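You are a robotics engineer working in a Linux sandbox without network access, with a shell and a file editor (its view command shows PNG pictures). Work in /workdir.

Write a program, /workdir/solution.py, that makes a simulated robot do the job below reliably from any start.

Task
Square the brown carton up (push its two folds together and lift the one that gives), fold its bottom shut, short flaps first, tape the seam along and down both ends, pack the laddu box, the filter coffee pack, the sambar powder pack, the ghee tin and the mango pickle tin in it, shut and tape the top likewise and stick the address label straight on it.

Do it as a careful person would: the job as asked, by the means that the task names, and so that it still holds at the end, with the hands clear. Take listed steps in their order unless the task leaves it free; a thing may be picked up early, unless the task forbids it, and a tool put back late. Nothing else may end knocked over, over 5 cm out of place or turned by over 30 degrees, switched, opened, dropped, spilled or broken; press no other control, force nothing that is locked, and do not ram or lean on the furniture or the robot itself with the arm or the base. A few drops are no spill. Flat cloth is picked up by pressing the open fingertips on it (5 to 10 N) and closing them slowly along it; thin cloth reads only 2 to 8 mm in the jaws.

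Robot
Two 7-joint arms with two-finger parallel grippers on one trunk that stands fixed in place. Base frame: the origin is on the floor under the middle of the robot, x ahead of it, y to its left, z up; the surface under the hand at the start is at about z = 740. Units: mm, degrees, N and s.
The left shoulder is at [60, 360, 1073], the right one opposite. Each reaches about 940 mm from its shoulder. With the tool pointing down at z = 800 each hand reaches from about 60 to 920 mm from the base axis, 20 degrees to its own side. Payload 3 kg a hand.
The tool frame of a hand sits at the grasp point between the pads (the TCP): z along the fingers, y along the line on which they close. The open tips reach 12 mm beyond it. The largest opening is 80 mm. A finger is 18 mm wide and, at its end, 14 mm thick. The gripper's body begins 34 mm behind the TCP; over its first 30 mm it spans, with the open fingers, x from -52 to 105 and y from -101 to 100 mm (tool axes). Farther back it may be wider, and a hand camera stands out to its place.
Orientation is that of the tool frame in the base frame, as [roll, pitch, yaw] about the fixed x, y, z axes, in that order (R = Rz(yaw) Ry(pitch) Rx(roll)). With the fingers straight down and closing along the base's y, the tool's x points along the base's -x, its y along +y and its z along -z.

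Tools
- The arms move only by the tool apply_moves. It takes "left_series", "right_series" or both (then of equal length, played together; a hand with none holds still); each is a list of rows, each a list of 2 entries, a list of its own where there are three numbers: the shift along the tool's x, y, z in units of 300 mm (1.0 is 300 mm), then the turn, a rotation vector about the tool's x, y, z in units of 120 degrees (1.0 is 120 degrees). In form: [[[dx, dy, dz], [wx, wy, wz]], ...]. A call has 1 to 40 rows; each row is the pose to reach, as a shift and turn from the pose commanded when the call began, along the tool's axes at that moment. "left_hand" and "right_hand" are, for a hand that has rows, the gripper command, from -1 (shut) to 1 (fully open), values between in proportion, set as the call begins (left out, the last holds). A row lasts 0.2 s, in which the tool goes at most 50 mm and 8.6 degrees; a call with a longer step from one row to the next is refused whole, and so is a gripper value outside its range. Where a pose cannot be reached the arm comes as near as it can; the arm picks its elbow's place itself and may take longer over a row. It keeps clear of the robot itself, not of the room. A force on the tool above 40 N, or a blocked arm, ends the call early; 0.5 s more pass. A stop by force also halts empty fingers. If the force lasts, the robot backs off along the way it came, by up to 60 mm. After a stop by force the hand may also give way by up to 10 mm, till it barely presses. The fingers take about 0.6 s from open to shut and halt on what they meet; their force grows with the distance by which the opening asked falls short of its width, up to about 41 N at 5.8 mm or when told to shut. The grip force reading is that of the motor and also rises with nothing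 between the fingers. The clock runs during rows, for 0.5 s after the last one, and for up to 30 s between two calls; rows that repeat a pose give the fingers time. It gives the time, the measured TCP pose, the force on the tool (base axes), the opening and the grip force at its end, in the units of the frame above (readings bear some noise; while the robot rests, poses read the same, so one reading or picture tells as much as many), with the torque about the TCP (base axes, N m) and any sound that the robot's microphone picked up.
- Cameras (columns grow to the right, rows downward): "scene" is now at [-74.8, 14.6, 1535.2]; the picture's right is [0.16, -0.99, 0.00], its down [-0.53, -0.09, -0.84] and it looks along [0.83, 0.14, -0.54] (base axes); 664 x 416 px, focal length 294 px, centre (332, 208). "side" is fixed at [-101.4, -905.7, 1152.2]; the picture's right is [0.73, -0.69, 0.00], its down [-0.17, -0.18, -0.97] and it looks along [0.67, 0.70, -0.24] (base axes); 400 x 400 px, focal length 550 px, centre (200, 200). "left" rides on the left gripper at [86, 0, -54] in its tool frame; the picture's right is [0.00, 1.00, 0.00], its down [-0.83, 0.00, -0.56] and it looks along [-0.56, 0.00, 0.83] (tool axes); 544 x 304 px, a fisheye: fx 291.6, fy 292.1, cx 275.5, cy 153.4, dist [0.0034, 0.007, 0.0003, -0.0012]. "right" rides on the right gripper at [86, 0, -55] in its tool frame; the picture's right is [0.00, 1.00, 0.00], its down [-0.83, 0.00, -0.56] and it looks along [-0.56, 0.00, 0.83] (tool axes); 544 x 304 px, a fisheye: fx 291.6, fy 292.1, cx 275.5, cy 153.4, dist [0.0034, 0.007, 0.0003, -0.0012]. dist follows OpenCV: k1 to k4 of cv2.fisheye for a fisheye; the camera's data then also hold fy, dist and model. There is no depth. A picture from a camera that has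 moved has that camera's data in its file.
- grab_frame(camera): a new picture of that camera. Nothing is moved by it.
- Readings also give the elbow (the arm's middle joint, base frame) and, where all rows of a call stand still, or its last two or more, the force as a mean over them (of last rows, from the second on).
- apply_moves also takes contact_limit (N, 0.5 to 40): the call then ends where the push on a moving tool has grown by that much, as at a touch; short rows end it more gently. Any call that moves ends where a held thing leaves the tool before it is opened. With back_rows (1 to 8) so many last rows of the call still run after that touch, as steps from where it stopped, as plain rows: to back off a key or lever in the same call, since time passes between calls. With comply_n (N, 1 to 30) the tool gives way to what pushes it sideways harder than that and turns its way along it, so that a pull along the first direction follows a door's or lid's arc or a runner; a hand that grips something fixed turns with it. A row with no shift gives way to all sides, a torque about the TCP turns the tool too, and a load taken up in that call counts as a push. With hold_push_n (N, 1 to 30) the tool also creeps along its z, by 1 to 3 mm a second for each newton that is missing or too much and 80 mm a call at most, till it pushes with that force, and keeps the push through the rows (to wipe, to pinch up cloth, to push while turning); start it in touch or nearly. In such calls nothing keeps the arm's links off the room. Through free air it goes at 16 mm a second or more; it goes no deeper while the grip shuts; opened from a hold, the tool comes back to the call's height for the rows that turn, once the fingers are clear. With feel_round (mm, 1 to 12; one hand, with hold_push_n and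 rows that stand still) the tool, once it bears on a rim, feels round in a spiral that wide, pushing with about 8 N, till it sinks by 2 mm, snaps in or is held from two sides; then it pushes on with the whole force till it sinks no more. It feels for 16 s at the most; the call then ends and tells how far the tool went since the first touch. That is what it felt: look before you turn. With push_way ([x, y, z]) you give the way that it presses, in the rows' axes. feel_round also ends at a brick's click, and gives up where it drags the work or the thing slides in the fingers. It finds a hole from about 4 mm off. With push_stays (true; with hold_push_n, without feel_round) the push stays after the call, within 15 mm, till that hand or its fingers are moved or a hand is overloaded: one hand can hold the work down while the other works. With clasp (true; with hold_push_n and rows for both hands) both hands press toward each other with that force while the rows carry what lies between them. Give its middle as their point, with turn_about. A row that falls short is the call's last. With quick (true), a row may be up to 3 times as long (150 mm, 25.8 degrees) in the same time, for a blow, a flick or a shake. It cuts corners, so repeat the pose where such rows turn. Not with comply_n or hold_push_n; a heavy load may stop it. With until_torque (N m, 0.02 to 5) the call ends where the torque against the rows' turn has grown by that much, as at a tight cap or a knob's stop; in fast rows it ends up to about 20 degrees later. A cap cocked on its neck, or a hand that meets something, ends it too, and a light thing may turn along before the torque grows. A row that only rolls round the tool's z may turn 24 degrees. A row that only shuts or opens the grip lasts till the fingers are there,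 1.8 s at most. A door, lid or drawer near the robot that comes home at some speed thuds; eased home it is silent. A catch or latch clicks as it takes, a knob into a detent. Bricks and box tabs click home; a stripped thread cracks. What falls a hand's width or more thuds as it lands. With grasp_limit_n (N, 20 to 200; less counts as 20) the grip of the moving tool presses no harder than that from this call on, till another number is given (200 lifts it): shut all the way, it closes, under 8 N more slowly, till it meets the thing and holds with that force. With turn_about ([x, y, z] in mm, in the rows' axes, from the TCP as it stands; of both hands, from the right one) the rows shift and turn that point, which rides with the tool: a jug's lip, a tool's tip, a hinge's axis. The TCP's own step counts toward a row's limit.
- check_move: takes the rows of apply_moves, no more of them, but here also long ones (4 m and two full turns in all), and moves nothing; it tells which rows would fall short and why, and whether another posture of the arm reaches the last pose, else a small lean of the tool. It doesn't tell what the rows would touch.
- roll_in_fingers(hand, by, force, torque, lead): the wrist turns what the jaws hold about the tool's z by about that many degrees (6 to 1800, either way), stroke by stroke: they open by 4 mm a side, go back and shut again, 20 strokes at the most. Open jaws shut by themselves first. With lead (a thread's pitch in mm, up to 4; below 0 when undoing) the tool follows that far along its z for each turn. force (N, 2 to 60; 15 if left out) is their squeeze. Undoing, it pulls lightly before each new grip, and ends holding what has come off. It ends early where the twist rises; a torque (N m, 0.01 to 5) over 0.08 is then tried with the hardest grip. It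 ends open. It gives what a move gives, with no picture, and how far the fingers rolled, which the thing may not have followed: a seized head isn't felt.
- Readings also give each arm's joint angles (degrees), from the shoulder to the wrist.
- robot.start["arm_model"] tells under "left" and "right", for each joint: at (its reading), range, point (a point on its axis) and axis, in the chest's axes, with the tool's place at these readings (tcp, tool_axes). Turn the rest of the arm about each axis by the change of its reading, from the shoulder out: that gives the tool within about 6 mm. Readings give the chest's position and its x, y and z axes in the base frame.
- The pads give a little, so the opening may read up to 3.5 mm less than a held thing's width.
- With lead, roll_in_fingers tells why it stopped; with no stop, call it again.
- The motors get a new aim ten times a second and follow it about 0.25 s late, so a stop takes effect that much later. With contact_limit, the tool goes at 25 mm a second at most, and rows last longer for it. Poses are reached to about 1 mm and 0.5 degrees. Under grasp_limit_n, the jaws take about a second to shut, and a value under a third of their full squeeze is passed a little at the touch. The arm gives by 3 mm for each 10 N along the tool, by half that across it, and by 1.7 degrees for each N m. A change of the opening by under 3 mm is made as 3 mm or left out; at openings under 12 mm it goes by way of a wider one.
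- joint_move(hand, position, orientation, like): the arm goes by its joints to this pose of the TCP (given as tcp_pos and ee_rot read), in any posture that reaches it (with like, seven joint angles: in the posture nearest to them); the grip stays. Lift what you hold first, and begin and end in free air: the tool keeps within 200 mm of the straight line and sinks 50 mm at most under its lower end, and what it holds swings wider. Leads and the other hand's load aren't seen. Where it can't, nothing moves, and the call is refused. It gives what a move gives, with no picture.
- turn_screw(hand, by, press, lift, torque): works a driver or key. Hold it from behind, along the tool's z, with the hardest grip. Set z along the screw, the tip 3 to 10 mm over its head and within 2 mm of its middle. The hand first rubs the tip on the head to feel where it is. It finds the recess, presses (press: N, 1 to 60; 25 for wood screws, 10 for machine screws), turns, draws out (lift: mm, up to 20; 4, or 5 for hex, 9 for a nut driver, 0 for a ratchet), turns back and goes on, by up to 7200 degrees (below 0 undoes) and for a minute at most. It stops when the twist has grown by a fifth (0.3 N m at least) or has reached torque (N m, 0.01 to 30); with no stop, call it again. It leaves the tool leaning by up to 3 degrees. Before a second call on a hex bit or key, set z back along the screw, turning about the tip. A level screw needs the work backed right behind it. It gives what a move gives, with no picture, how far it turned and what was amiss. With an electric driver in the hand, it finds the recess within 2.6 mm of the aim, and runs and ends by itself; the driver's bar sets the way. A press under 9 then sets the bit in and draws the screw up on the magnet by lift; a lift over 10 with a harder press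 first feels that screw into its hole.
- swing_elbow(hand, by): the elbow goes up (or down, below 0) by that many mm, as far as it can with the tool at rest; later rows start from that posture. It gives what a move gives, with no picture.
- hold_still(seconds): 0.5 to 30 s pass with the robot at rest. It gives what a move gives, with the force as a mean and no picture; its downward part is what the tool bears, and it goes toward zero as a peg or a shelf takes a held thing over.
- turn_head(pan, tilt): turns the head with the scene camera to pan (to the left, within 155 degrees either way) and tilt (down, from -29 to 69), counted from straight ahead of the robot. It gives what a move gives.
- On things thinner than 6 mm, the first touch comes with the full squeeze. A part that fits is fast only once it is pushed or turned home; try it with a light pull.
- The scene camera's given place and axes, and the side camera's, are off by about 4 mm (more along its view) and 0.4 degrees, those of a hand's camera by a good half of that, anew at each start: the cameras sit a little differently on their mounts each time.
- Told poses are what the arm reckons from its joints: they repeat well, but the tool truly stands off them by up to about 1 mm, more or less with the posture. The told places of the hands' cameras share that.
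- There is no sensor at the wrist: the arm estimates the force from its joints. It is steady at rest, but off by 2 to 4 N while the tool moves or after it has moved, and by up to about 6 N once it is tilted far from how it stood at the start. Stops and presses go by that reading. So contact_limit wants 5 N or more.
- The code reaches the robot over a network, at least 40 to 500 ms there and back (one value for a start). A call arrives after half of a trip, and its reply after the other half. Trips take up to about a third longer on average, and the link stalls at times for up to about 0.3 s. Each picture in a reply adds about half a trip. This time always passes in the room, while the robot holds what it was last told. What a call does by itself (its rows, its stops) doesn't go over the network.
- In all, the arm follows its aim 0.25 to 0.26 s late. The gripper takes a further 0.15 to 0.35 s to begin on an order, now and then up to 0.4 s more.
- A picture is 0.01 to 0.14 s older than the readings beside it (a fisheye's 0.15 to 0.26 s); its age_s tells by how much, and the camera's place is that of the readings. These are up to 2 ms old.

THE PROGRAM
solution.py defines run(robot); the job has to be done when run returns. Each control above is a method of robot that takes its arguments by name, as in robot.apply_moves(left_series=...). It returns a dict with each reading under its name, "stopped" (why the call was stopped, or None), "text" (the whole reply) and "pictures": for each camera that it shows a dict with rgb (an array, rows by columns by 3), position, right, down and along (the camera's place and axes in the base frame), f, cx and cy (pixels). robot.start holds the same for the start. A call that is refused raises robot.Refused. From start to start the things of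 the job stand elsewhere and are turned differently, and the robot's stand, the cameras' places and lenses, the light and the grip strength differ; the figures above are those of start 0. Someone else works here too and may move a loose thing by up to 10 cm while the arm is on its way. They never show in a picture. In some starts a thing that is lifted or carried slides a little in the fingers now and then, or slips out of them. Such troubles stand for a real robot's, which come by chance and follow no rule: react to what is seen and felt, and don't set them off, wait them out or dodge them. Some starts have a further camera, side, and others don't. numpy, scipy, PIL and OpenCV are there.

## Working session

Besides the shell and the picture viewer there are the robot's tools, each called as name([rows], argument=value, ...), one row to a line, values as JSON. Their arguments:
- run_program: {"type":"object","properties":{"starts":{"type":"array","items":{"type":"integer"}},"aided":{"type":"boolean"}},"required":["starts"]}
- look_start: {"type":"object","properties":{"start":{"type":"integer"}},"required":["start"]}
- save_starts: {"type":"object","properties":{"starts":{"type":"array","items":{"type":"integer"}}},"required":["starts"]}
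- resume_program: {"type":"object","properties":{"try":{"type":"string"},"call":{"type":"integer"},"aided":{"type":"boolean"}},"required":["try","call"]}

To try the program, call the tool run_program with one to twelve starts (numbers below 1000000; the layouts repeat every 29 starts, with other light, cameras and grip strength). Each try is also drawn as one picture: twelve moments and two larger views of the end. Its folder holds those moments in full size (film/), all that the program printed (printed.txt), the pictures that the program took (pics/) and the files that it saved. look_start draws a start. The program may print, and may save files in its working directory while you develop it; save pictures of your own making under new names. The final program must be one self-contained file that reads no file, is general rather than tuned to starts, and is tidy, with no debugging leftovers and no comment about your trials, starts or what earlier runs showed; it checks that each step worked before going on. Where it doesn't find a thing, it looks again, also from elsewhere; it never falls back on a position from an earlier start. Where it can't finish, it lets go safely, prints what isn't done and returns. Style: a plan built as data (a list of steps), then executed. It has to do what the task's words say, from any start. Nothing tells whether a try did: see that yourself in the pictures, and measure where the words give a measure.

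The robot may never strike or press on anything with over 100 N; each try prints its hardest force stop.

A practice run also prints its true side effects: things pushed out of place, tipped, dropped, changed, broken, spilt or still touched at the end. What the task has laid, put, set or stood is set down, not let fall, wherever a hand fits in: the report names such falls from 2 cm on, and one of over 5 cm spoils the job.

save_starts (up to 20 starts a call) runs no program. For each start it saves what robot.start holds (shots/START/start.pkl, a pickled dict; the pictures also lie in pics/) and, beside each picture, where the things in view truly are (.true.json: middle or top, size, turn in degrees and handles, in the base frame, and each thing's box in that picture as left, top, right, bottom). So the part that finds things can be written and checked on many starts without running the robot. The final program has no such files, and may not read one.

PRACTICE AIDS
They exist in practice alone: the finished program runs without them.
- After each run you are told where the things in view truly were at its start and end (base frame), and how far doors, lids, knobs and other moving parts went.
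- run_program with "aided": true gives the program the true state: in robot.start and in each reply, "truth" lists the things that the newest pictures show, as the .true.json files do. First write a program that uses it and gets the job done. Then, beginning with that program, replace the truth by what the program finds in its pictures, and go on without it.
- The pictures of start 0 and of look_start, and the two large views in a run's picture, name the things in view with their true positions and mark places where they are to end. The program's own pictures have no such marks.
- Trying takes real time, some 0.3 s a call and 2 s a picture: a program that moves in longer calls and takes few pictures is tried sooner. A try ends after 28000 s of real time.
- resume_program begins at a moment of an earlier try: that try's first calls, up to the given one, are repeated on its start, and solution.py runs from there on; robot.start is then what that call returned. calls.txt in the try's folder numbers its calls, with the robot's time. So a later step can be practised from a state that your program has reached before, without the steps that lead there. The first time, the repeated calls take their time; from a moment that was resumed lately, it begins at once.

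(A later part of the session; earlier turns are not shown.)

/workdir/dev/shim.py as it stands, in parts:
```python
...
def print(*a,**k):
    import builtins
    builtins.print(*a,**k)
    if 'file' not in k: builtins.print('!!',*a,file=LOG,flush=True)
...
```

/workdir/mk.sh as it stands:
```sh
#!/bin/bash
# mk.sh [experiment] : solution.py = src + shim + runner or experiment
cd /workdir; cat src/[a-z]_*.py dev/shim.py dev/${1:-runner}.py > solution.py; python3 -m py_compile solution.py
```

```bash
cd /workdir && cat src/g_flaps.py && cat dev/exp168.py && cat dev/cfg.json
```

```text
# --------------------------------------------------------------------- flaps
# These poses are given in the frame of the carton's rim. Side 1 is left, or far.


def on_short_flap(side, folded, out, turn, finger, gap=0):
    """A fingertip on the outer face of a short flap, out mm from its crease."""
    along, normal = vec(0, -side * sin(folded), cos(folded)), vec(0, side * cos(folded), sin(folded))
    return touching(turn, finger, vec(0, side * 110, -4) + out * along + (4 + gap) * normal, normal)


def folding_short(folded, out, gap=0, beside=0):
    """Both hands on the short flaps, the left one nearer and the right one farther by beside."""
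    return [on_short_flap(side, folded, out, rot(X, -side * 30) @ DOWN, -side * 47, gap).moved(x=-side * beside)
            for side in (1, -1)]


def pinching_long(side, folded, back=0):
    """The right hand at the end of a long flap, with the flap between its jaws; it stays level at a spread flap."""
    out = np.interp(folded, (-55, -10, 20), (40, 58, 64))
    return Pose(vec(side * 75, -104 - back, -1) + rot(Y, -side * folded) @ vec(side * 2, 0, out),
                rot(Y, -side * max(folded, -10)) @ axes(Y, Z))


def holding_down(x, y, height, tilt=60):
    """The left hand's fingertips across the top, height above the shut flaps."""
    return touching(rot(X, tilt) @ axes(-Y, -Z), 0, vec(x, y, 4 + height), Z)


ON_BOTH_SHORT_FLAPS = Pose(vec(-42, 0, 11), DOWN)


def fold_upright_short_flaps(body, rim):
    """Overbend both short flaps, so that the left hand can press both; tells where the light carton has slid to."""
    start = folding_short(0, 44, 15)
    body.move_both(rim, [raised(start, 110), start], jaws=80, mm=25)
    body.move_both(rim, [folding_short(folded, 44 - folded / 15) for folded in range(0, 91, 15)], mm=8)
    body.move_both(rim, [folding_short(folded, 38) for folded in (105, 120, 135, 145)], mm=4)
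    body.move_both(rim, [folding_short(folded, 38) for folded in (125, 105, 90, 70, 50)], mm=10)
    left, right = raised(folding_short(40, 45), 70)
    body.move_both(rim, [(left, right), (left.moved(z=20), right.moved(0, -120, 20))])
    body.move(left=[rim @ ON_BOTH_SHORT_FLAPS.moved(z=110), rim @ ON_BOTH_SHORT_FLAPS.moved(z=50)], mm=25)
    body.move(left=rim @ ON_BOTH_SHORT_FLAPS, mm=5)
    body.move(right=viewing(rim.at(-HALF_LENGTH * Y), 240, rim.yaw - 90, -16))
    found = fit([body.picture("right")], UPTURNED_HALF_SHUT, rim.level(TABLE))
    note('half', rim.local(found.frame.p), found.frame.yaw - rim.yaw, found.match, found.seen)
    if found.match < UPTURNED_HALF_SHUT.least_match:
        raise Trouble("the short flaps are not folded")
    return rim @ spot(0, rim.local(found.frame.p)[1], 0, 0)


def fold_spread_short_flaps(body, rim):
    """Fold both short flaps; the right hand keeps its flap down until the left hand presses both."""
    start = folding_short(-65, 88, 8)
    body.move_both(rim, [raised(start, 110), start], jaws=80, mm=25)
    arc = ((-60, 72, 12), (-45, 62, 8), (-20, 58, 3), (0, 58), (15, 58), (30, 58), (45, 58),
           (60, 56, 0, 14), (75, 54, 0, 28), (90, 52, 0, 42))
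    body.move_both(rim, [folding_short(*step) for step in arc], mm=8)
    body.move_both(rim, [folding_short(100, 50, 0, 42), folding_short(108, 48, 0, 42)], mm=4)
    keeping = folding_short(96, 45, 0, 42)[1]
    rising = [folding_short(folded, 52, 0, 42)[0] for folded in (90, 70, 50, 35)]
    rising.append(on_short_flap(1, 30, 60, DOWN, 47, 10).moved(x=-42))
    body.move(left=[rim @ pose for pose in rising], right=rim @ keeping, mm=10)
    pressing = [on_short_flap(1, folded, 60, DOWN, 47).moved(x=-42) for folded in (35, 50, 65, 80)]
    body.move(left=[rim @ pose for pose in pressing + [ON_BOTH_SHORT_FLAPS]], mm=8)
    body.move(right=[rim @ keeping.moved(0, -20, 25), rim @ keeping.moved(0, -90, 90)])
    return rim


def fold_long_flap(body, rim, side, rest):
    """Pinch a long flap's end, reaching farther if the jaws miss it, and fold it; tells where the rim then is."""
    upright = -min(rest, 10)
    body.move(right=rim @ pinching_long(side, -rest, 50), jaws=70)
    body.move(right=[rim @ pinching_long(side, folded) for folded in np.linspace(-rest, upright, 3)], mm=10)
    for _ in range(3):
        body.grip("right", 0)
        if body.width("right") > 1.5:
            body.move(right=[rim @ pinching_long(side, folded) for folded in np.linspace(upright, 72, 14)], deg=7)
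            return rim
        body.grip("right", 70)
        rim = rim @ spot(0, 14, 0, 0)
        body.move(right=rim @ pinching_long(side, upright), mm=10)
    raise Trouble("the flap is not in the jaws")


def release_long_flap(body, rim, side):
    body.grip("right", 10)
    body.move(right=rim @ pinching_long(side, 71, 30), mm=10)


def fold_shut(job, shape, shut, fold_short_flaps):
    """Fold the short flaps, then the long ones; the left hand stays on them."""
    body = job.body
    found = sight_carton(job, shape)
    near, far = found.joints[:2] or (0, 0)
    rim = fold_short_flaps(body, found.frame.moved(z=shut.height))
    rim = fold_long_flap(body, rim, 1, far)
    body.move(left=[rim @ ON_BOTH_SHORT_FLAPS.moved(z=70), rim @ holding_down(40, 130, 80),
                    rim @ holding_down(77, 92, 50, 30)], mm=20)
    body.move(left=rim @ holding_down(77, 92, 10, 30), mm=6)
    release_long_flap(body, rim, 1)
    body.move(left=rim @ holding_down(77, 92, -3, 30), right=rim @ pinching_long(1, 20, 35))
    rim = fold_long_flap(body, rim, -1, near)
    body.move(left=[rim @ holding_down(77, 92, 60, 30), rim @ holding_down(10, 50, 65)], mm=15)
    body.move(left=rim @ holding_down(10, 50, 13), mm=4)
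    release_long_flap(body, rim, -1)
    body.move(left=[rim @ holding_down(5, 50, 0), rim @ holding_down(0, 48, -13)], mm=3)
    body.move(right=[rim @ Pose(vec(0, -170, 100), rot(X, -10) @ axes(Y, Z)),
                     rim @ Pose(vec(0, -270, 150), rot(X, -50) @ rot(Y, 120) @ axes(Y, -Z)), HOME["right"]])
    if sight_carton(job, shut, ["right"]).match < 0.85:
        raise Trouble("the flaps do not lie flat")


def hold_flaps_again(job, shape, height, place):
    """Put the carton back if it has been knocked from its place, and press its long flaps down once more."""
    body = job.body
    aside = sight_carton(job, shape).frame.local(place.p)[1]
    if aside < -25:  # level hands would come down on the goods
        shove(job, aside, height - 40)
        sight_carton(job, shape)
    distance, angle = job.places["carton"].gap(place)
    if distance > 30 or angle > 7:
        straighten(job, place, 0.65 * height)
        sight_carton(job, shape)
    rim = job.places["carton"].moved(z=height)
    body.move(left=[rim @ holding_down(0, 90, 170), rim @ holding_down(0, 50, 75)], right=HOME["right"], jaws=80)
    body.move(left=[rim @ holding_down(0, 50, 5), rim @ holding_down(0, 48, -13)], mm=4)


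def spreading_short(spread, out, gap=0):
    pair = []
    for side in (1, -1):
        along, normal = vec(0, side * sin(spread), cos(spread)), vec(0, -side * cos(spread), sin(spread))
        point = vec(0, side * HALF_LENGTH, -4) + out * along + (2 + gap) * normal
        pair.append(touching(rot(X, -side * 15) @ DOWN, -side * 47, point, normal))
    return pair


def spreading_long(spread, out, gap=0):
    pair = []
    for side in (-1, 1):
        along, normal = vec(side * sin(spread), 0, cos(spread)), vec(-side * cos(spread), 0, sin(spread))
        turn = rot(X, side * 20) @ rot(Y, side * 10) @ axes(-Z, side * X)
        point = vec(side * HALF_WIDTH, 0, 0) + out * along + (2 + gap + 7 * abs(turn[:, 1] @ normal)) * normal
        pair.append(touching(turn, 0, point, normal))
    return pair


def spread_flaps(job):
    """Bend the four top flaps outward, two opposite ones at a time, so that a hand fits in."""
    body = job.body
    rim = sight_carton(job, UPRIGHT_OPEN).frame.moved(z=UPRIGHT_RIM)

    def bend(pushing, start, opening):
        body.move_both(rim, [raised(start, 80)], jaws=opening, hold=2)
        body.move_both(rim, [start], mm=10)
        body.move_both(rim, [pushing(0, 66)] + [pushing(spread, 58) for spread in range(15, 106, 15)], mm=10)
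        body.move_both(rim, [pushing(spread, 58) for spread in (80, 55, 40)] + [raised(pushing(40, 58), 130)], mm=15)

    bend(spreading_short, spreading_short(0, 60, 15), 80)
    start = spreading_long(0, 68, 10)
    body.move(left=rim @ Pose(vec(-60, 150, 170), start[0].R), jaws=0,
              right=[rim @ Pose(vec(60, -200, 170), rot(Z, 90) @ DOWN), rim @ Pose(vec(70, -120, 170), start[1].R)])
    bend(spreading_long, start, 0)
    body.move(left=HOME["left"], right=Pose(vec(720, -330, 1080), rot(Z, 90) @ DOWN), jaws=80)
    body.go_home()
    if min(sight_carton(job, UPRIGHT_SPREAD).joints) < 25:
        raise Trouble("the flaps have sprung back")


def lift_short_flap(body, rim, side, spread):
    """Bend up a short flap that has been pushed so low that only shut fingers fit under it."""
    def under(folded, out, gap=0):
        return rim @ on_short_flap(side, folded, out, rot(X, -side * 52) @ DOWN, 0, gap)

    hand, start = HANDS[side < 0], under(-spread, 100, 8)
    body.move(**{hand: [start.moved(z=190), start.moved(z=40)]}, jaws=0)
    arc = [under(folded, 62) for folded in np.linspace(-spread, -5, 8)]
    body.move(**{hand: [start, under(-spread, 66, 8)] + arc + [under(-30, 62), under(-60, 100)]}, mm=8)
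    body.move(**{hand: [under(-60, 100).moved(z=130), HOME[hand]]})


def draw_carton(job, place):
    """Hook two fingertips behind the left wall and draw the open carton to a place on its left."""
    body = job.body
    body.go_home()
    found = sight_carton(job, UPRIGHT_SPREAD)
    rim, goal = found.frame.moved(z=UPRIGHT_RIM), place.moved(z=UPRIGHT_RIM)
    turn = rot(X, 10) @ rot(Z, 90) @ DOWN
    hooked = touching(turn, 0, vec(0, 110, -12), -Y)
    free = hooked.moved(y=-14)
    body.move(left=HOME["left"].moved(y=120), right=(rim @ free).level(1050), jaws={"right": 70})
    body.move(right=rim @ free.moved(z=40))
    body.move(right=[rim @ free, rim @ hooked, goal @ hooked], mm=8, deg=2)
    body.move(right=[goal @ free, goal @ free.moved(z=130)], mm=20)
    job.places["carton"] = place
    body.move(right=HOME["right"], jaws=80)
    return found.joints


def ready_top(job):
    """Bring the packed carton to where the arms cross freely over it, with no short flap hanging low."""
    for side, spread in zip((-1, 1), draw_carton(job, TOP_SPOT)[2:]):
        if spread > 66:
            lift_short_flap(job.body, TOP_SPOT.moved(z=UPRIGHT_RIM), side, min(spread, 100))
    if sight_carton(job, UPRIGHT_SPREAD).frame.gap(TOP_SPOT)[0] > 60:
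        raise Trouble("the carton has not come along")
def spreading_long(spread, out, gap=0):
    pair = []
    for side in (-1, 1):
        along, normal = vec(side * sin(spread), 0, cos(spread)), vec(-side * cos(spread), 0, sin(spread))
        turn = rot(X, side * CFG['lean']) @ rot(Y, side * CFG.get('out',10)) @ axes(-Z, side * X)
        point = vec(side * HALF_WIDTH, 0, 0) + out * along + (2 + gap + 7 * abs(turn[:, 1] @ normal)) * normal
        pair.append(touching(turn, 0, point, normal))
    return pair
def run(robot):
    job=Job(Proxy(robot)); JOB[0]=job; body=job.body
    rim=spot(*CFG['rim']).moved(z=UPRIGHT_RIM)
    start=spreading_long(0,68,CFG.get('gap',10))
    body.move_both(rim,[raised(start,80)],jaws=0,hold=2)
    body.move_both(rim,[start],mm=10)
    way=[spreading_long(0,66)]+[spreading_long(s,CFG.get('at',58)) for s in range(15,106,15)]
    for a,b in CFG.get('cuts',[[0,9]]): body.move_both(rim,way[a:b],mm=10)
    body.move_both(rim, [spreading_long(spread, 58) for spread in (80, 55, 40)] + [raised(spreading_long(40, 58), 130)], mm=15)
{"rim":[650.5,-180,-14.5],"lean":12,"cuts":[[0,2],[2,9]]}
```

```bash
cd /workdir && echo '{"rim":[650.5,-180,-14.5],"lean":14,"cuts":[[0,2],[2,9]]}' > dev/cfg.json && ./mk.sh exp168 && diff -r dev/src_159 src
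```

```text
diff -r dev/src_159/e_looking.py src/e_looking.py
79c79
< def sight_carton(job, shape, hands=HANDS):
---
> def sight_carton(job, shape, hands=HANDS, other_shapes=()):
87,96c87
<     return sight(job, "carton", [shape], views)
< 
< 
< def expect_carton(job, place, shape, complaint):
<     """See that a step has left the carton in this shape at about this place."""
<     job.places["carton"] = place
<     try:
<         sight_carton(job, shape)
<     except Lost:
<         raise Trouble(complaint) from None
---
>     return sight(job, "carton", [shape, *other_shapes], views)
diff -r dev/src_159/f_carton.py src/f_carton.py
123a124
>     It rolls over the work spot, where its flaps swing clear of the label's feeder.
134,136c135,137
<     aloft = landing.level(TABLE + 208)
<     carry((hold.moved(z=25), tilt, 0, squeeze), (aloft, tilt, 0, squeeze), mm=10, deg=3)
<     carry(*[(aloft, tilt, roll, squeeze) for roll in range(45, angle + 1, 45)], mm=15)
---
>     pivot = Pose(WORK_SPOT.p, landing.R).level(TABLE + 208)
>     carry((hold.moved(z=25), tilt, 0, squeeze), (pivot, tilt, 0, squeeze), mm=10, deg=3)
>     carry(*[(pivot, tilt, roll, squeeze) for roll in range(45, angle + 1, 45)], mm=15)
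144c145,146
< def stand_bottom_up(job):
---
> def roll_tube(job):
>     """Roll the squared carton from its side onto its top flaps."""
155c157,170
<     expect_carton(job, BOTTOM_SPOT, UPTURNED_OPEN, "the carton does not stand bottom up")
---
>     job.places["carton"] = BOTTOM_SPOT
> 
> 
> def stand_bottom_up(job):
>     """After a mishap the carton may stand already."""
>     sight_carton(job, UPTURNED_OPEN, other_shapes=[TUBE])
>     if job.shapes["carton"] is TUBE:
>         roll_tube(job)
>         sight_carton(job, UPTURNED_OPEN)
> 
> 
> def is_bottom_up(job):
>     """The outline is the same both ways up, but the dark of the open top makes for a poorer match."""
>     return sight_carton(job, UPTURNED_SHUT).match > 0.84
159,161c174,179
<     hold = sight_carton(job, UPTURNED_SHUT).frame @ spot(0, 0, 0, UPTURNED_RIM + 2 - 75)
<     turn_over(job, hold, WORK_SPOT @ spot(0, 0, 0, 75), 180, 7, 40)
<     expect_carton(job, WORK_SPOT, UPRIGHT_OPEN, "the carton does not stand upright")
---
>     if is_bottom_up(job):
>         hold = job.places["carton"] @ spot(0, 0, 0, UPTURNED_RIM + 2 - 75)
>         turn_over(job, hold, WORK_SPOT @ spot(0, 0, 0, 75), 180, 7, 40)
>         job.places["carton"] = WORK_SPOT
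>         if is_bottom_up(job):
>             raise Trouble("the carton has not turned over")
diff -r dev/src_159/j_label.py src/j_label.py
33,34c33,34
<     body.move(right=label @ under_label(18, 8, 16), jaws=16, mm=3)
<     held = under_label(23, 12, 0)
---
>     body.move(right=label @ under_label(19, 11, 16), jaws=16, mm=3)
>     held = under_label(25, 16, 0)
diff -r dev/src_159/z_plan.py src/z_plan.py
16c16
<     Step("stand the carton bottom up", stand_bottom_up),
---
>     Step("stand the carton bottom up", stand_bottom_up, tries=4),
19c19
<     Step("turn the carton upright", turn_upright),
---
>     Step("turn the carton upright", turn_upright, tries=3),
```

resume_program(try="168_start2100", call=215, aided=true)

```text
start 2100: the program ran to its end; ended at 467 s after 5 calls; force stops 0; side effects: none; picture: runs/173_start2100/film.png
truly, at the start (base frame, mm): brown carton middle [729.0, -115.0, 742.0], turned -104.0 degrees; laddu box middle [624.0, 279.0, 757.0], turned -32.0 degrees; brown carton inside top [686.0, -104.0, 818.0], turned -104.0 degrees; filter coffee pack middle [612.0, 155.0, 758.0], turned -26.0 degrees; sambar powder pack middle [771.0, 253.0, 755.0], turned -9.0 degrees; ghee tin middle [762.0, 81.0, 760.0], turned -83.0 degrees; mango pickle tin middle [854.0, 137.0, 760.0], turned -76.0 degrees; address label middle [891.0, -285.0, 815.0], turned -95.0 degrees; brown carton back bottom flap middle [606.0, -239.0, 751.0], turned to 0.0 degrees (shut 90.0, open 0.0); brown carton right bottom flap middle [601.0, -274.0, 744.0], turned to -0.0 degrees (shut 90.0, open 0.0); brown carton back wall middle [692.0, -260.0, 751.0], turned to 178.0 degrees (shut 90.0, open 0.0); brown carton front bottom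 flap middle [643.0, -93.0, 742.0], turned to 0.0 degrees (shut 90.0, open 0.0); brown carton left bottom flap middle [655.0, -60.0, 748.0], turned to 0.0 degrees (shut 90.0, open 0.0); brown carton left wall middle [737.0, -81.0, 748.0], turned to 2.0 degrees (shut 90.0, open 0.0); brown carton back top flap middle [779.0, -282.0, 751.0], turned to 0.0 degrees (shut 90.0, open 0.0); brown carton front top flap middle [815.0, -136.0, 742.0], turned to 0.0 degrees (shut 90.0, open 0.0)
truly, at the end (base frame, mm): brown carton middle [726.0, -192.0, 792.0], turned -102.0 degrees; laddu box middle [624.0, 279.0, 757.0], turned -32.0 degrees; brown carton inside top [651.0, -176.0, 748.0], turned -102.0 degrees; filter coffee pack middle [612.0, 155.0, 758.0], turned -26.0 degrees; sambar powder pack middle [771.0, 253.0, 755.0], turned -9.0 degrees; ghee tin middle [753.0, 95.0, 760.0], turned -82.0 degrees; mango pickle tin middle [854.0, 137.0, 760.0], turned -76.0 degrees; address label middle [891.0, -285.0, 815.0], turned -95.0 degrees; brown carton back top flap middle [546.0, -156.0, 867.0], turned to -50.4 degrees (shut 90.0, open 0.0); brown carton front top flap middle [754.0, -199.0, 868.0], turned to -49.9 degrees (shut 90.0, open 0.0); brown carton right top flap middle [621.0, -316.0, 863.0], turned to -51.6 degrees (shut 90.0, open 0.0); brown carton back wall middle [575.0, -162.0, 792.0], turned to 90.7 degrees (shut 90.0, open 0.0); brown carton left top flap middle [680.0, -38.0, 863.0], turned to -51.8 degrees (shut 90.0, open 0.0); brown carton right wall middle [627.0, -287.0, 792.0], turned to 89.3 degrees (shut 90.0, open 0.0); brown carton left wall middle [674.0, -68.0, 792.0], turned to 89.3 degrees (shut 90.0, open 0.0); brown carton back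 bottom flap middle [613.0, -170.0, 742.0], turned to 90.2 degrees (shut 90.0, open 0.0)
truly, parts that move: brown carton back bottom flap turns from 90 (shut) to 0 (open) degrees: 0 at the start, 0 to 90.2 on the way, 90.2 at the end; brown carton right bottom flap turns from 90 (shut) to 0 (open) degrees: -0 at the start, -0 to 89.9 on the way, 89.9 at the end; brown carton back wall turns from 90 (shut) to 0 (open) degrees: 178 at the start, 90.7 to 178 on the way, 90.7 at the end; brown carton front bottom flap turns from 90 (shut) to 0 (open) degrees: 0 at the start, 0 to 90.2 on the way, 90.2 at the end; brown carton left bottom flap turns from 90 (shut) to 0 (open) degrees: 0 at the start, 0 to 0 on the way, 0 at the end; brown carton left wall turns from 90 (shut) to 0 (open) degrees: 2 at the start, 2 to 89.3 on the way, 89.3 at the end; brown carton back top flap turns from 90 (shut) to 0 (open) degrees: 0 at the start, -101.6 to 1.1 on the way, -50.4 at the end; brown carton front top flap turns from 90 (shut) to 0 (open) degrees: 0 at the start, -100.2 to 0 on the way, -49.9 at the end
```

```bash
cd /workdir && ls runs/173_start2100; cat runs/173_start2100/log.txt | tail -30; echo; cat runs/172_start2100/log.txt | tail -12
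```

```text
calls.txt
film
film.png
log.txt
printed.txt
solution.py
#1 L[597,-165,996] w0.7 g0 R[705,-195,996] w0.0 g25 | C[731,-202,792]-15 ltf=-52 rtf=-52 
#2 L[597,-165,916] R[705,-195,916] | C[731,-202,792]-15 ltf=-52 rtf=-52 
#3 L[573,-159,909] F[5,-1,2] R[728,-201,908] F[-4,2,4] | C[727,-193,792]-12 btf=-12 ftf=-12 ltf=-52 rtf=-52 
#4 L[520,-144,848] e[2,0,3]/0 F[4,-1,6] R[783,-215,849] e[0,0,3]/0 F[-1,1,7] | C[726,-192,792]-12 btf=-102 ftf=-100 
#5 L[551,-153,1032] R[751,-208,1033] | C[726,-192,792]-12 btf=-50 ftf=-50 ltf=-52 rtf=-52 

#1 L[598,-160,996] e[2,5,0]/0 w0.7 g0 R[705,-195,996] w0.0 g24 | C[731,-202,792]-15 ltf=-52 rtf=-52  left hand out of reach, approached as far as the arm can: row 4 (row 4: the arm would meet the other arm; short by 6.0 mm and 0.0 degrees)
#2 L[597,-159,917] e[1,6,1]/0 R[705,-195,916] | C[731,-202,792]-15 ltf=-52 rtf=-52 
#3 L[576,-153,911] e[3,5,4]/0 F[4,-2,4] R[728,-201,908] | C[728,-198,792]-14 btf=-13 ftf=-12 ltf=-52 rtf=-52 
#4 L[521,-140,849] e[3,5,4]/0 F[4,0,4] R[783,-215,848] e[0,0,3]/0 F[-2,1,7] | C[727,-197,792]-13 btf=-101 ftf=-101 
#5 L[552,-147,1032] e[1,6,1]/0 R[750,-207,1033] | C[727,-197,792]-14 btf=-50 ftf=-50 ltf=-52 rtf=-52 
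```

```bash
cd /workdir && sed -i 's/turn = rot(X, side \* 20) @ rot(Y, side \* 10) @ axes(-Z, side \* X)/turn = rot(X, side * 14) @ rot(Y, side * 10) @ axes(-Z, side * X)/' src/g_flaps.py && grep -n "side \* 14" src/g_flaps.py && ./res.sh -; ./mkfinal.sh; python3 tools/lint.py; cp solution.py dev/final_e.py; rm -rf dev/src_174; cp -r src dev/src_174; md5sum solution.py; wc -l solution.py; python3 -c "
print([(n,n%29) for n in range(2117,2135)])"
```

```text
143:        turn = rot(X, side * 14) @ rot(Y, side * 10) @ axes(-Z, side * X)
unused def run
undefined []
487b532de0b19b5c6605fde1bbb7deb8  solution.py
1803 solution.py
[(2117, 0), (2118, 1), (2119, 2), (2120, 3), (2121, 4), (2122, 5), (2123, 6), (2124, 7), (2125, 8), (2126, 9), (2127, 10), (2128, 11), (2129, 12), (2130, 13), (2131, 14), (2132, 15), (2133, 16), (2134, 17)]
```

run_program(starts=[2129,2117,2118,2119,2120,2121,2122,2123,2124,2125,2126,2127])

```text
start 2129: the program ran to its end; ended at 906 s after 406 calls; force stops 0; side effects: none; picture: runs/174_start2129/film.png
truly, at the start (base frame, mm): brown carton middle [729.0, -115.0, 742.0], turned -104.0 degrees; laddu box middle [624.0, 280.0, 757.0], turned -32.0 degrees; brown carton inside top [686.0, -104.0, 818.0], turned -104.0 degrees; filter coffee pack middle [612.0, 155.0, 758.0], turned -26.0 degrees; sambar powder pack middle [771.0, 253.0, 755.0], turned -9.0 degrees; ghee tin middle [762.0, 81.0, 760.0], turned -83.0 degrees; mango pickle tin middle [854.0, 137.0, 760.0], turned -75.0 degrees; address label middle [891.0, -285.0, 815.0], turned -95.0 degrees; brown carton back bottom flap middle [606.0, -238.0, 751.0], turned to 0.0 degrees (shut 90.0, open 0.0); brown carton back wall middle [692.0, -260.0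, 751.0], turned to 178.0 degrees (shut 90.0, open 0.0); brown carton right bottom flap middle [602.0, -273.0, 744.0], turned to -0.0 degrees (shut 90.0, open 0.0); brown carton right wall middle [684.0, -294.0, 744.0], turned to 2.0 degrees (shut 90.0, open 0.0); brown carton front bottom flap middle [643.0, -93.0, 742.0], turned to 0.0 degrees (shut 90.0, open 0.0); brown carton back top flap middle [779.0, -282.0, 751.0], turned to 0.0 degrees (shut 90.0, open 0.0); brown carton left bottom flap middle [655.0, -60.0, 748.0], turned to 0.0 degrees (shut 90.0, open 0.0); brown carton right top flap middle [766.0, -315.0, 744.0], turned to -0.0 degrees (shut 90.0, open 0.0)
truly, at the end (base frame, mm): brown carton middle [756.0, -70.0, 792.0], turned -90.0 degrees; laddu box middle [682.0, -110.0, 765.0], turned -5.0 degrees; brown carton inside top [679.0, -70.0, 748.0], turned -90.0 degrees; filter coffee pack middle [682.0, -24.0, 765.0], turned 0.0 degrees; sambar powder pack middle [683.0, -29.0, 798.0], turned 0.0 degrees; ghee tin middle [652.0, -109.0, 802.0], turned -66.0 degrees; mango pickle tin middle [710.0, -108.0, 802.0], turned -63.0 degrees; address label middle [645.0, -72.0, 845.0], turned 0.0 degrees; brown carton left top flap middle [679.0, 5.0, 839.0], turned to 89.9 degrees (shut 90.0, open 0.0); brown carton back top flap middle [640.0, -69.0, 843.0], turned to 90.2 degrees (shut 90.0, open 0.0); brown carton right top flap middle [679.0, -143.0, 839.0], turned to 89.9 degrees (shut 90.0, open 0.0); brown carton left wall middle [679.0, 43.0, 792.0], turned to 90.2 degrees (shut 90.0, open 0.0); brown carton front top flap middle [718.0, -70.0, 843.0], turned to 90.2 degrees (shut 90.0, open 0.0); brown carton right wall middle [679.0, -181.0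, 792.0], turned to 90.2 degrees (shut 90.0, open 0.0); brown carton back wall middle [602.0, -69.0, 792.0], turned to 89.8 degrees (shut 90.0, open 0.0); brown carton left bottom flap middle [679.0, 5.0, 745.0], turned to 89.7 degrees (shut 90.0, open 0.0)
truly, parts that move: brown carton back bottom flap turns from 90 (shut) to 0 (open) degrees: 0 at the start, 0 to 90.3 on the way, 90 at the end; brown carton back wall turns from 90 (shut) to 0 (open) degrees: 178 at the start, 45 to 178 on the way, 89.8 at the end; brown carton right bottom flap turns from 90 (shut) to 0 (open) degrees: -0 at the start, -0.1 to 133.9 on the way, 89.7 at the end; brown carton right wall turns from 90 (shut) to 0 (open) degrees: 2 at the start, 2 to 135 on the way, 90.2 at the end; brown carton front bottom flap turns from 90 (shut) to 0 (open) degrees: 0 at the start, 0 to 90.3 on the way, 90 at the end; brown carton back top flap turns from 90 (shut) to 0 (open) degrees: 0 at the start, -99.9 to 90.3 on the way, 90.2 at the end; brown carton left bottom flap turns from 90 (shut) to 0 (open) degrees: 0 at the start, 0 to 140 on the way, 89.7 at the end; brown carton right top flap turns from 90 (shut) to 0 (open) degrees: -0 at the start, -103.6 to 101.6 on the way, 89.9 at the end
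The carton is packed, taped and labelled.

start 2117: the program ran to its end; ended at 970 s after 399 calls; force stops 0; side effects: none; picture: runs/174_start2117/film.png
truly, at the start (base frame, mm): brown carton middle [691.0, -83.0, 742.0], turned -103.0 degrees; laddu box middle [623.0, 234.0, 757.0], turned 3.0 degrees; brown carton inside top [648.0, -74.0, 818.0], turned -103.0 degrees; filter coffee pack middle [640.0, 134.0, 758.0], turned -11.0 degrees; sambar powder pack middle [863.0, 215.0, 755.0], turned 23.0 degrees; ghee tin middle [741.0, 135.0, 760.0], turned -68.0 degrees; mango pickle tin middle [884.0, 97.0, 760.0], turned -103.0 degrees; address label middle [912.0, -229.0, 815.0], turned -107.0 degrees; brown carton back bottom flap middle [572.0, -210.0, 751.0], turned to 0.0 degrees (shut 90.0, open 0.0); brown carton back wall middle [659.0, -230.0, 751.0], turned to 178.0 degrees (shut 90.0, open 0.0); brown carton front bottom flap middle [605.0, -64.0, 742.0], turned to 0.0 degrees (shut 90.0, open 0.0); brown carton left bottom flap middle [616.0, -31.0, 748.0], turned to 0.0 degrees (shut 90.0, open 0.0); brown carton left wall middle [699.0, -49.0, 748.0], turned to 2.0 degrees (shut 90.0, open 0.0); brown carton back top flap middle [745.0, -249.0, 751.0], turned to 0.0 degrees (shut 90.0, open 0.0); brown carton front top flap middle [778.0, -103.0, 742.0], turned to 0.0 degrees (shut 90.0, open 0.0); brown carton left top flap middle [782.0, -68.0, 748.0], turned to 0.0 degrees (shut 90.0, open 0.0)
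truly, at the end (base frame, mm): brown carton middle [771.0, 44.0, 792.0], turned -95.0 degrees; laddu box middle [699.0, 8.0, 764.0], turned -4.0 degrees; filter coffee pack middle [707.0, 91.0, 765.0], turned -4.0 degrees; sambar powder pack middle [705.0, 89.0, 798.0], turned -5.0 degrees; ghee tin middle [668.0, 11.0, 802.0], turned -59.0 degrees; mango pickle tin middle [726.0, 8.0, 802.0], turned -94.0 degrees; address label middle [663.0, 50.0, 845.0], turned -4.0 degrees; brown carton back top flap middle [656.0, 52.0, 843.0], turned to 90.0 degrees (shut 90.0, open 0.0); brown carton left top flap middle [701.0, 123.0, 839.0], turned to 89.7 degrees (shut 90.0, open 0.0); brown carton front top flap middle [733.0, 47.0, 843.0], turned to 90.0 degrees (shut 90.0, open 0.0); brown carton right top flap middle [689.0, -24.0, 839.0], turned to 89.7 degrees (shut 90.0, open 0.0); brown carton back wall middle [618.0, 55.0, 792.0], turned to 90.6 degrees (shut 90.0, open 0.0); brown carton left wall middle [704.0, 161.0, 792.0], turned to 89.4 degrees (shut 90.0, open 0.0); brown carton right wall middle [686.0, -62.0, 792.0], turned to 89.4 degrees (shut 90.0, open 0.0); brown carton left bottom flap middle [701.0, 123.0, 745.0], turned to 89.7 degrees (shut 90.0, open 0.0); brown carton back bottom flap middle [656.0, 52.0, 742.0], turned to 90.0 degrees (shut 90.0, open 0.0)
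truly, parts that move: brown carton back bottom flap turns from 90 (shut) to 0 (open) degrees: 0 at the start, 0 to 90.3 on the way, 90 at the end; brown carton back wall turns from 90 (shut) to 0 (open) degrees: 178 at the start, 45 to 178 on the way, 90.6 at the end; brown carton front bottom flap turns from 90 (shut) to 0 (open) degrees: 0 at the start, 0 to 90.3 on the way, 90 at the end; brown carton left bottom flap turns from 90 (shut) to 0 (open) degrees: 0 at the start, 0 to 136.2 on the way, 89.7 at the end; brown carton left wall turns from 90 (shut) to 0 (open) degrees: 2 at the start, 2 to 135 on the way, 89.4 at the end; brown carton back top flap turns from 90 (shut) to 0 (open) degrees: 0 at the start, -100.5 to 90 on the way, 90 at the end; brown carton front top flap turns from 90 (shut) to 0 (open) degrees: 0 at the start, -101.1 to 90 on the way, 90 at the end; brown carton left top flap turns from 90 (shut) to 0 (open) degrees: 0 at the start, -103.3 to 101.3 on the way, 89.7 at the end
The carton is packed, taped and labelled.

start 2118: the program ran to its end; ended at 964 s after 407 calls; force stops 0; side effects: none; picture: runs/174_start2118/film.png
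truly, at the start (base frame, mm): brown carton middle [692.0, -106.0, 742.0], turned -77.0 degrees; laddu box middle [633.0, 288.0, 757.0], turned 5.0 degrees; brown carton inside top [649.0, -116.0, 818.0], turned -77.0 degrees; filter coffee pack middle [658.0, 123.0, 758.0], turned -9.0 degrees; sambar powder pack middle [823.0, 266.0, 755.0], turned -9.0 degrees; ghee tin middle [758.0, 144.0, 760.0], turned -66.0 degrees; mango pickle tin middle [868.0, 174.0, 760.0], turned -81.0 degrees; address label middle [894.0, -286.0, 815.0], turned -86.0 degrees; brown carton back bottom flap middle [638.0, -272.0, 751.0], turned to 0.0 degrees (shut 90.0, open 0.0); brown carton front bottom flap middle [606.0, -125.0, 742.0], turned to 0.0 degrees (shut 90.0, open 0.0); brown carton left bottom flap middle [602.0, -90.0, 748.0], turned to 0.0 degrees (shut 90.0, open 0.0); brown carton right bottom flap middle [650.0, -305.0, 744.0], turned to -0.0 degrees (shut 90.0, open 0.0); brown carton back wall middle [725.0, -252.0, 751.0], turned to 178.0 degrees (shut 90.0, open 0.0); brown carton left wall middle [685.0, -72.0, 748.0], turned to 2.0 degrees (shut 90.0, open 0.0); brown carton left top flap middle [767.0, -53.0, 748.0], turned to 0.0 degrees (shut 90.0, open 0.0); brown carton back top flap middle [812.0, -233.0, 751.0], turned to 0.0 degrees (shut 90.0, open 0.0)
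truly, at the end (base frame, mm): brown carton middle [759.0, -111.0, 792.0], turned -95.0 degrees; laddu box middle [687.0, -153.0, 765.0], turned -4.0 degrees; brown carton inside top [682.0, -105.0, 748.0], turned -95.0 degrees; filter coffee pack middle [694.0, -66.0, 765.0], turned -4.0 degrees; sambar powder pack middle [693.0, -69.0, 798.0], turned -5.0 degrees; ghee tin middle [656.0, -148.0, 802.0], turned -54.0 degrees; mango pickle tin middle [712.0, -151.0, 802.0], turned -77.0 degrees; address label middle [645.0, -109.0, 845.0], turned -5.0 degrees; brown carton right top flap middle [676.0, -179.0, 839.0], turned to 89.7 degrees (shut 90.0, open 0.0); brown carton left top flap middle [688.0, -32.0, 839.0], turned to 89.7 degrees (shut 90.0, open 0.0); brown carton right wall middle [673.0, -217.0, 792.0], turned to 89.4 degrees (shut 90.0, open 0.0); brown carton back top flap middle [644.0, -103.0, 843.0], turned to 90.0 degrees (shut 90.0, open 0.0); brown carton left wall middle [691.0, 6.0, 792.0], turned to 89.4 degrees (shut 90.0, open 0.0); brown carton front top flap middle [721.0, -108.0, 843.0], turned to 90.0 degrees (shut 90.0, open 0.0); brown carton back wall middle [605.0, -100.0, 792.0], turned to 90.6 degrees (shut 90.0, open 0.0); brown carton right bottom flap middle [676.0, -179.0, 745.0], turned to 89.7 degrees (shut 90.0, open 0.0)
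truly, parts that move: brown carton back bottom flap turns from 90 (shut) to 0 (open) degrees: 0 at the start, 0 to 90.3 on the way, 90 at the end; brown carton front bottom flap turns from 90 (shut) to 0 (open) degrees: 0 at the start, 0 to 90.3 on the way, 90 at the end; brown carton left bottom flap turns from 90 (shut) to 0 (open) degrees: 0 at the start, 0 to 135.2 on the way, 89.7 at the end; brown carton right bottom flap turns from 90 (shut) to 0 (open) degrees: -0 at the start, -0.1 to 138.7 on the way, 89.7 at the end; brown carton back wall turns from 90 (shut) to 0 (open) degrees: 178 at the start, 45 to 178 on the way, 90.6 at the end; brown carton left wall turns from 90 (shut) to 0 (open) degrees: 2 at the start, 2 to 135 on the way, 89.4 at the end; brown carton left top flap turns from 90 (shut) to 0 (open) degrees: 0 at the start, -103.2 to 101.6 on the way, 89.7 at the end; brown carton back top flap turns from 90 (shut) to 0 (open) degrees: 0 at the start, -100.3 to 90 on the way, 90 at the end
Trouble in 'pack the ghee tin': the ghee tin is not square in the jaws
The carton is packed, taped and labelled.

start 2119: the program ran to its end; ended at 1033 s after 410 calls; force stops 0; side effects: none; picture: runs/174_start2119/film.png
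truly, at the start (base frame, mm): brown carton middle [678.0, -86.0, 742.0], turned -83.0 degrees; laddu box middle [645.0, 296.0, 757.0], turned 11.0 degrees; brown carton inside top [634.0, -91.0, 818.0], turned -83.0 degrees; filter coffee pack middle [660.0, 121.0, 758.0], turned -2.0 degrees; sambar powder pack middle [839.0, 240.0, 755.0], turned -23.0 degrees; ghee tin middle [753.0, 148.0, 760.0], turned -94.0 degrees; mango pickle tin middle [843.0, 135.0, 760.0], turned -89.0 degrees; address label middle [901.0, -281.0, 815.0], turned -118.0 degrees; brown carton back bottom flap middle [608.0, -245.0, 751.0], turned to 0.0 degrees (shut 90.0, open 0.0); brown carton front bottom flap middle [590.0, -96.0, 742.0], turned to 0.0 degrees (shut 90.0, open 0.0); brown carton left bottom flap middle [590.0, -61.0, 748.0], turned to 0.0 degrees (shut 90.0, open 0.0); brown carton back wall middle [696.0, -234.0, 751.0], turned to 178.0 degrees (shut 90.0, open 0.0); brown carton left wall middle [674.0, -51.0, 748.0], turned to 2.0 degrees (shut 90.0, open 0.0); brown carton back top flap middle [784.0, -224.0, 751.0], turned to 0.0 degrees (shut 90.0, open 0.0); brown carton front top flap middle [766.0, -75.0, 742.0], turned to 0.0 degrees (shut 90.0, open 0.0); brown carton left top flap middle [758.0, -41.0, 748.0], turned to 0.0 degrees (shut 90.0, open 0.0)
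truly, at the end (base frame, mm): brown carton middle [769.0, 66.0, 792.0], turned -97.0 degrees; laddu box middle [695.0, 29.0, 765.0], turned -5.0 degrees; filter coffee pack middle [704.0, 115.0, 765.0], turned -6.0 degrees; sambar powder pack middle [704.0, 113.0, 798.0], turned -5.0 degrees; ghee tin middle [665.0, 35.0, 802.0], turned -85.0 degrees; mango pickle tin middle [723.0, 29.0, 802.0], turned -86.0 degrees; address label middle [661.0, 74.0, 845.0], turned -6.0 degrees; brown carton back top flap middle [654.0, 74.0, 843.0], turned to 90.0 degrees (shut 90.0, open 0.0); brown carton left top flap middle [703.0, 145.0, 839.0], turned to 89.7 degrees (shut 90.0, open 0.0); brown carton front top flap middle [732.0, 71.0, 843.0], turned to 90.0 degrees (shut 90.0, open 0.0); brown carton right top flap middle [683.0, -1.0, 839.0], turned to 89.7 degrees (shut 90.0, open 0.0); brown carton back wall middle [616.0, 79.0, 792.0], turned to 92.2 degrees (shut 90.0, open 0.0); brown carton left wall middle [706.0, 184.0, 792.0], turned to 87.8 degrees (shut 90.0, open 0.0); brown carton right wall middle [680.0, -39.0, 792.0], turned to 87.8 degrees (shut 90.0, open 0.0); brown carton back bottom flap middle [654.0, 74.0, 742.0], turned to 90.0 degrees (shut 90.0, open 0.0); brown carton left bottom flap middle [703.0, 145.0, 745.0], turned to 89.7 degrees (shut 90.0, open 0.0)
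truly, parts that move: brown carton back bottom flap turns from 90 (shut) to 0 (open) degrees: 0 at the start, 0 to 90.3 on the way, 90 at the end; brown carton front bottom flap turns from 90 (shut) to 0 (open) degrees: 0 at the start, 0 to 90.3 on the way, 90 at the end; brown carton left bottom flap turns from 90 (shut) to 0 (open) degrees: 0 at the start, 0 to 132.2 on the way, 89.7 at the end; brown carton back wall turns from 90 (shut) to 0 (open) degrees: 178 at the start, 45 to 178 on the way, 92.2 at the end; brown carton left wall turns from 90 (shut) to 0 (open) degrees: 2 at the start, 2 to 135 on the way, 87.8 at the end; brown carton back top flap turns from 90 (shut) to 0 (open) degrees: 0 at the start, -99.8 to 90 on the way, 90 at the end; brown carton front top flap turns from 90 (shut) to 0 (open) degrees: 0 at the start, -100.7 to 90.1 on the way, 90 at the end; brown carton left top flap turns from 90 (shut) to 0 (open) degrees: 0 at the start, -103.3 to 101.2 on the way, 89.7 at the end
Trouble in 'pack the ghee tin': the arm stopped: stopped in row 5 (left hand): the held thing left the tool; the commanded pose is now the measured one
The carton is packed, taped and labelled.

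start 2120: the program ran to its end; ended at 1039 s after 460 calls; force stops 0; side effects: none; picture: runs/174_start2120/film.png
truly, at the start (base frame, mm): brown carton middle [735.0, -113.0, 742.0], turned -123.0 degrees; laddu box middle [655.0, 303.0, 757.0], turned 23.0 degrees; brown carton inside top [698.0, -88.0, 818.0], turned -123.0 degrees; filter coffee pack middle [652.0, 180.0, 758.0], turned -22.0 degrees; sambar powder pack middle [797.0, 273.0, 755.0], turned -3.0 degrees; ghee tin middle [795.0, 98.0, 760.0], turned -91.0 degrees; mango pickle tin middle [866.0, 195.0, 760.0], turned -87.0 degrees; address label middle [897.0, -261.0, 815.0], turned -88.0 degrees; brown carton back bottom flap middle [579.0, -190.0, 751.0], turned to 0.0 degrees (shut 90.0, open 0.0); brown carton right bottom flap middle [563.0, -221.0, 744.0], turned to -0.0 degrees (shut 90.0, open 0.0); brown carton back wall middle [653.0, -238.0, 751.0], turned to 178.0 degrees (shut 90.0, open 0.0); brown carton left bottom flap middle [683.0, -37.0, 748.0], turned to 0.0 degrees (shut 90.0, open 0.0); brown carton back top flap middle [727.0, -287.0, 751.0], turned to 0.0 degrees (shut 90.0, open 0.0); brown carton front bottom flap middle [661.0, -64.0, 742.0], turned to 0.0 degrees (shut 90.0, open 0.0); brown carton left wall middle [754.0, -83.0, 748.0], turned to 2.0 degrees (shut 90.0, open 0.0)
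truly, at the end (base frame, mm): brown carton middle [759.0, -83.0, 792.0], turned -94.0 degrees; laddu box middle [686.0, -123.0, 765.0], turned -2.0 degrees; brown carton inside top [683.0, -78.0, 748.0], turned -94.0 degrees; filter coffee pack middle [692.0, -40.0, 765.0], turned 1.0 degrees; sambar powder pack middle [691.0, -39.0, 798.0], turned -2.0 degrees; ghee tin middle [657.0, -120.0, 802.0], turned -80.0 degrees; mango pickle tin middle [714.0, -124.0, 802.0], turned -82.0 degrees; address label middle [648.0, -82.0, 845.0], turned -3.0 degrees; brown carton left top flap middle [687.0, -6.0, 839.0], turned to 89.7 degrees (shut 90.0, open 0.0); brown carton right top flap middle [678.0, -153.0, 839.0], turned to 89.7 degrees (shut 90.0, open 0.0); brown carton back top flap middle [644.0, -78.0, 843.0], turned to 90.0 degrees (shut 90.0, open 0.0); brown carton left wall middle [689.0, 32.0, 792.0], turned to 89.3 degrees (shut 90.0, open 0.0); brown carton front top flap middle [721.0, -81.0, 843.0], turned to 90.0 degrees (shut 90.0, open 0.0); brown carton right wall middle [675.0, -191.0, 792.0], turned to 89.3 degrees (shut 90.0, open 0.0); brown carton back wall middle [606.0, -75.0, 792.0], turned to 90.7 degrees (shut 90.0, open 0.0); brown carton left bottom flap middle [687.0, -6.0, 745.0], turned to 89.7 degrees (shut 90.0, open 0.0)
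truly, parts that move: brown carton back bottom flap turns from 90 (shut) to 0 (open) degrees: 0 at the start, 0 to 90.3 on the way, 90 at the end; brown carton right bottom flap turns from 90 (shut) to 0 (open) degrees: -0 at the start, -0.1 to 139.5 on the way, 89.7 at the end; brown carton back wall turns from 90 (shut) to 0 (open) degrees: 178 at the start, 45 to 178 on the way, 90.7 at the end; brown carton left bottom flap turns from 90 (shut) to 0 (open) degrees: 0 at the start, 0 to 137.6 on the way, 89.7 at the end; brown carton back top flap turns from 90 (shut) to 0 (open) degrees: 0 at the start, -100.6 to 90.1 on the way, 90 at the end; brown carton front bottom flap turns from 90 (shut) to 0 (open) degrees: 0 at the start, 0 to 90.3 on the way, 90 at the end; brown carton left wall turns from 90 (shut) to 0 (open) degrees: 2 at the start, 2 to 135 on the way, 89.3 at the end; brown carton left top flap turns from 90 (shut) to 0 (open) degrees: 0 at the start, -103.8 to 101.5 on the way, 89.7 at the end
Trouble in 'tape the top': the arm stopped: stopped in row 22 (right hand): the held thing left the tool; the commanded pose is now the measured one
The carton is packed, taped and labelled.

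start 2121: the program ran to its end; ended at 1105 s after 513 calls; force stops 0; side effects: none; picture: runs/174_start2121/film.png
truly, at the start (base frame, mm): brown carton middle [671.0, -129.0, 742.0], turned -88.0 degrees; laddu box middle [702.0, 211.0, 757.0], turned -15.0 degrees; brown carton inside top [627.0, -130.0, 818.0], turned -88.0 degrees; filter coffee pack middle [702.0, 62.0, 758.0], turned 18.0 degrees; sambar powder pack middle [828.0, 226.0, 755.0], turned -6.0 degrees; ghee tin middle [804.0, 50.0, 760.0], turned -96.0 degrees; mango pickle tin middle [881.0, 113.0, 760.0], turned -80.0 degrees; address label middle [963.0, -311.0, 815.0], turned -118.0 degrees; brown carton back bottom flap middle [587.0, -281.0, 751.0], turned to 0.0 degrees (shut 90.0, open 0.0); brown carton front bottom flap middle [582.0, -132.0, 742.0], turned to 0.0 degrees (shut 90.0, open 0.0); brown carton back wall middle [676.0, -278.0, 751.0], turned to 178.0 degrees (shut 90.0, open 0.0); brown carton left bottom flap middle [585.0, -96.0, 748.0], turned to 0.0 degrees (shut 90.0, open 0.0); brown carton left wall middle [670.0, -94.0, 748.0], turned to 2.0 degrees (shut 90.0, open 0.0); brown carton back top flap middle [765.0, -275.0, 751.0], turned to 0.0 degrees (shut 90.0, open 0.0)
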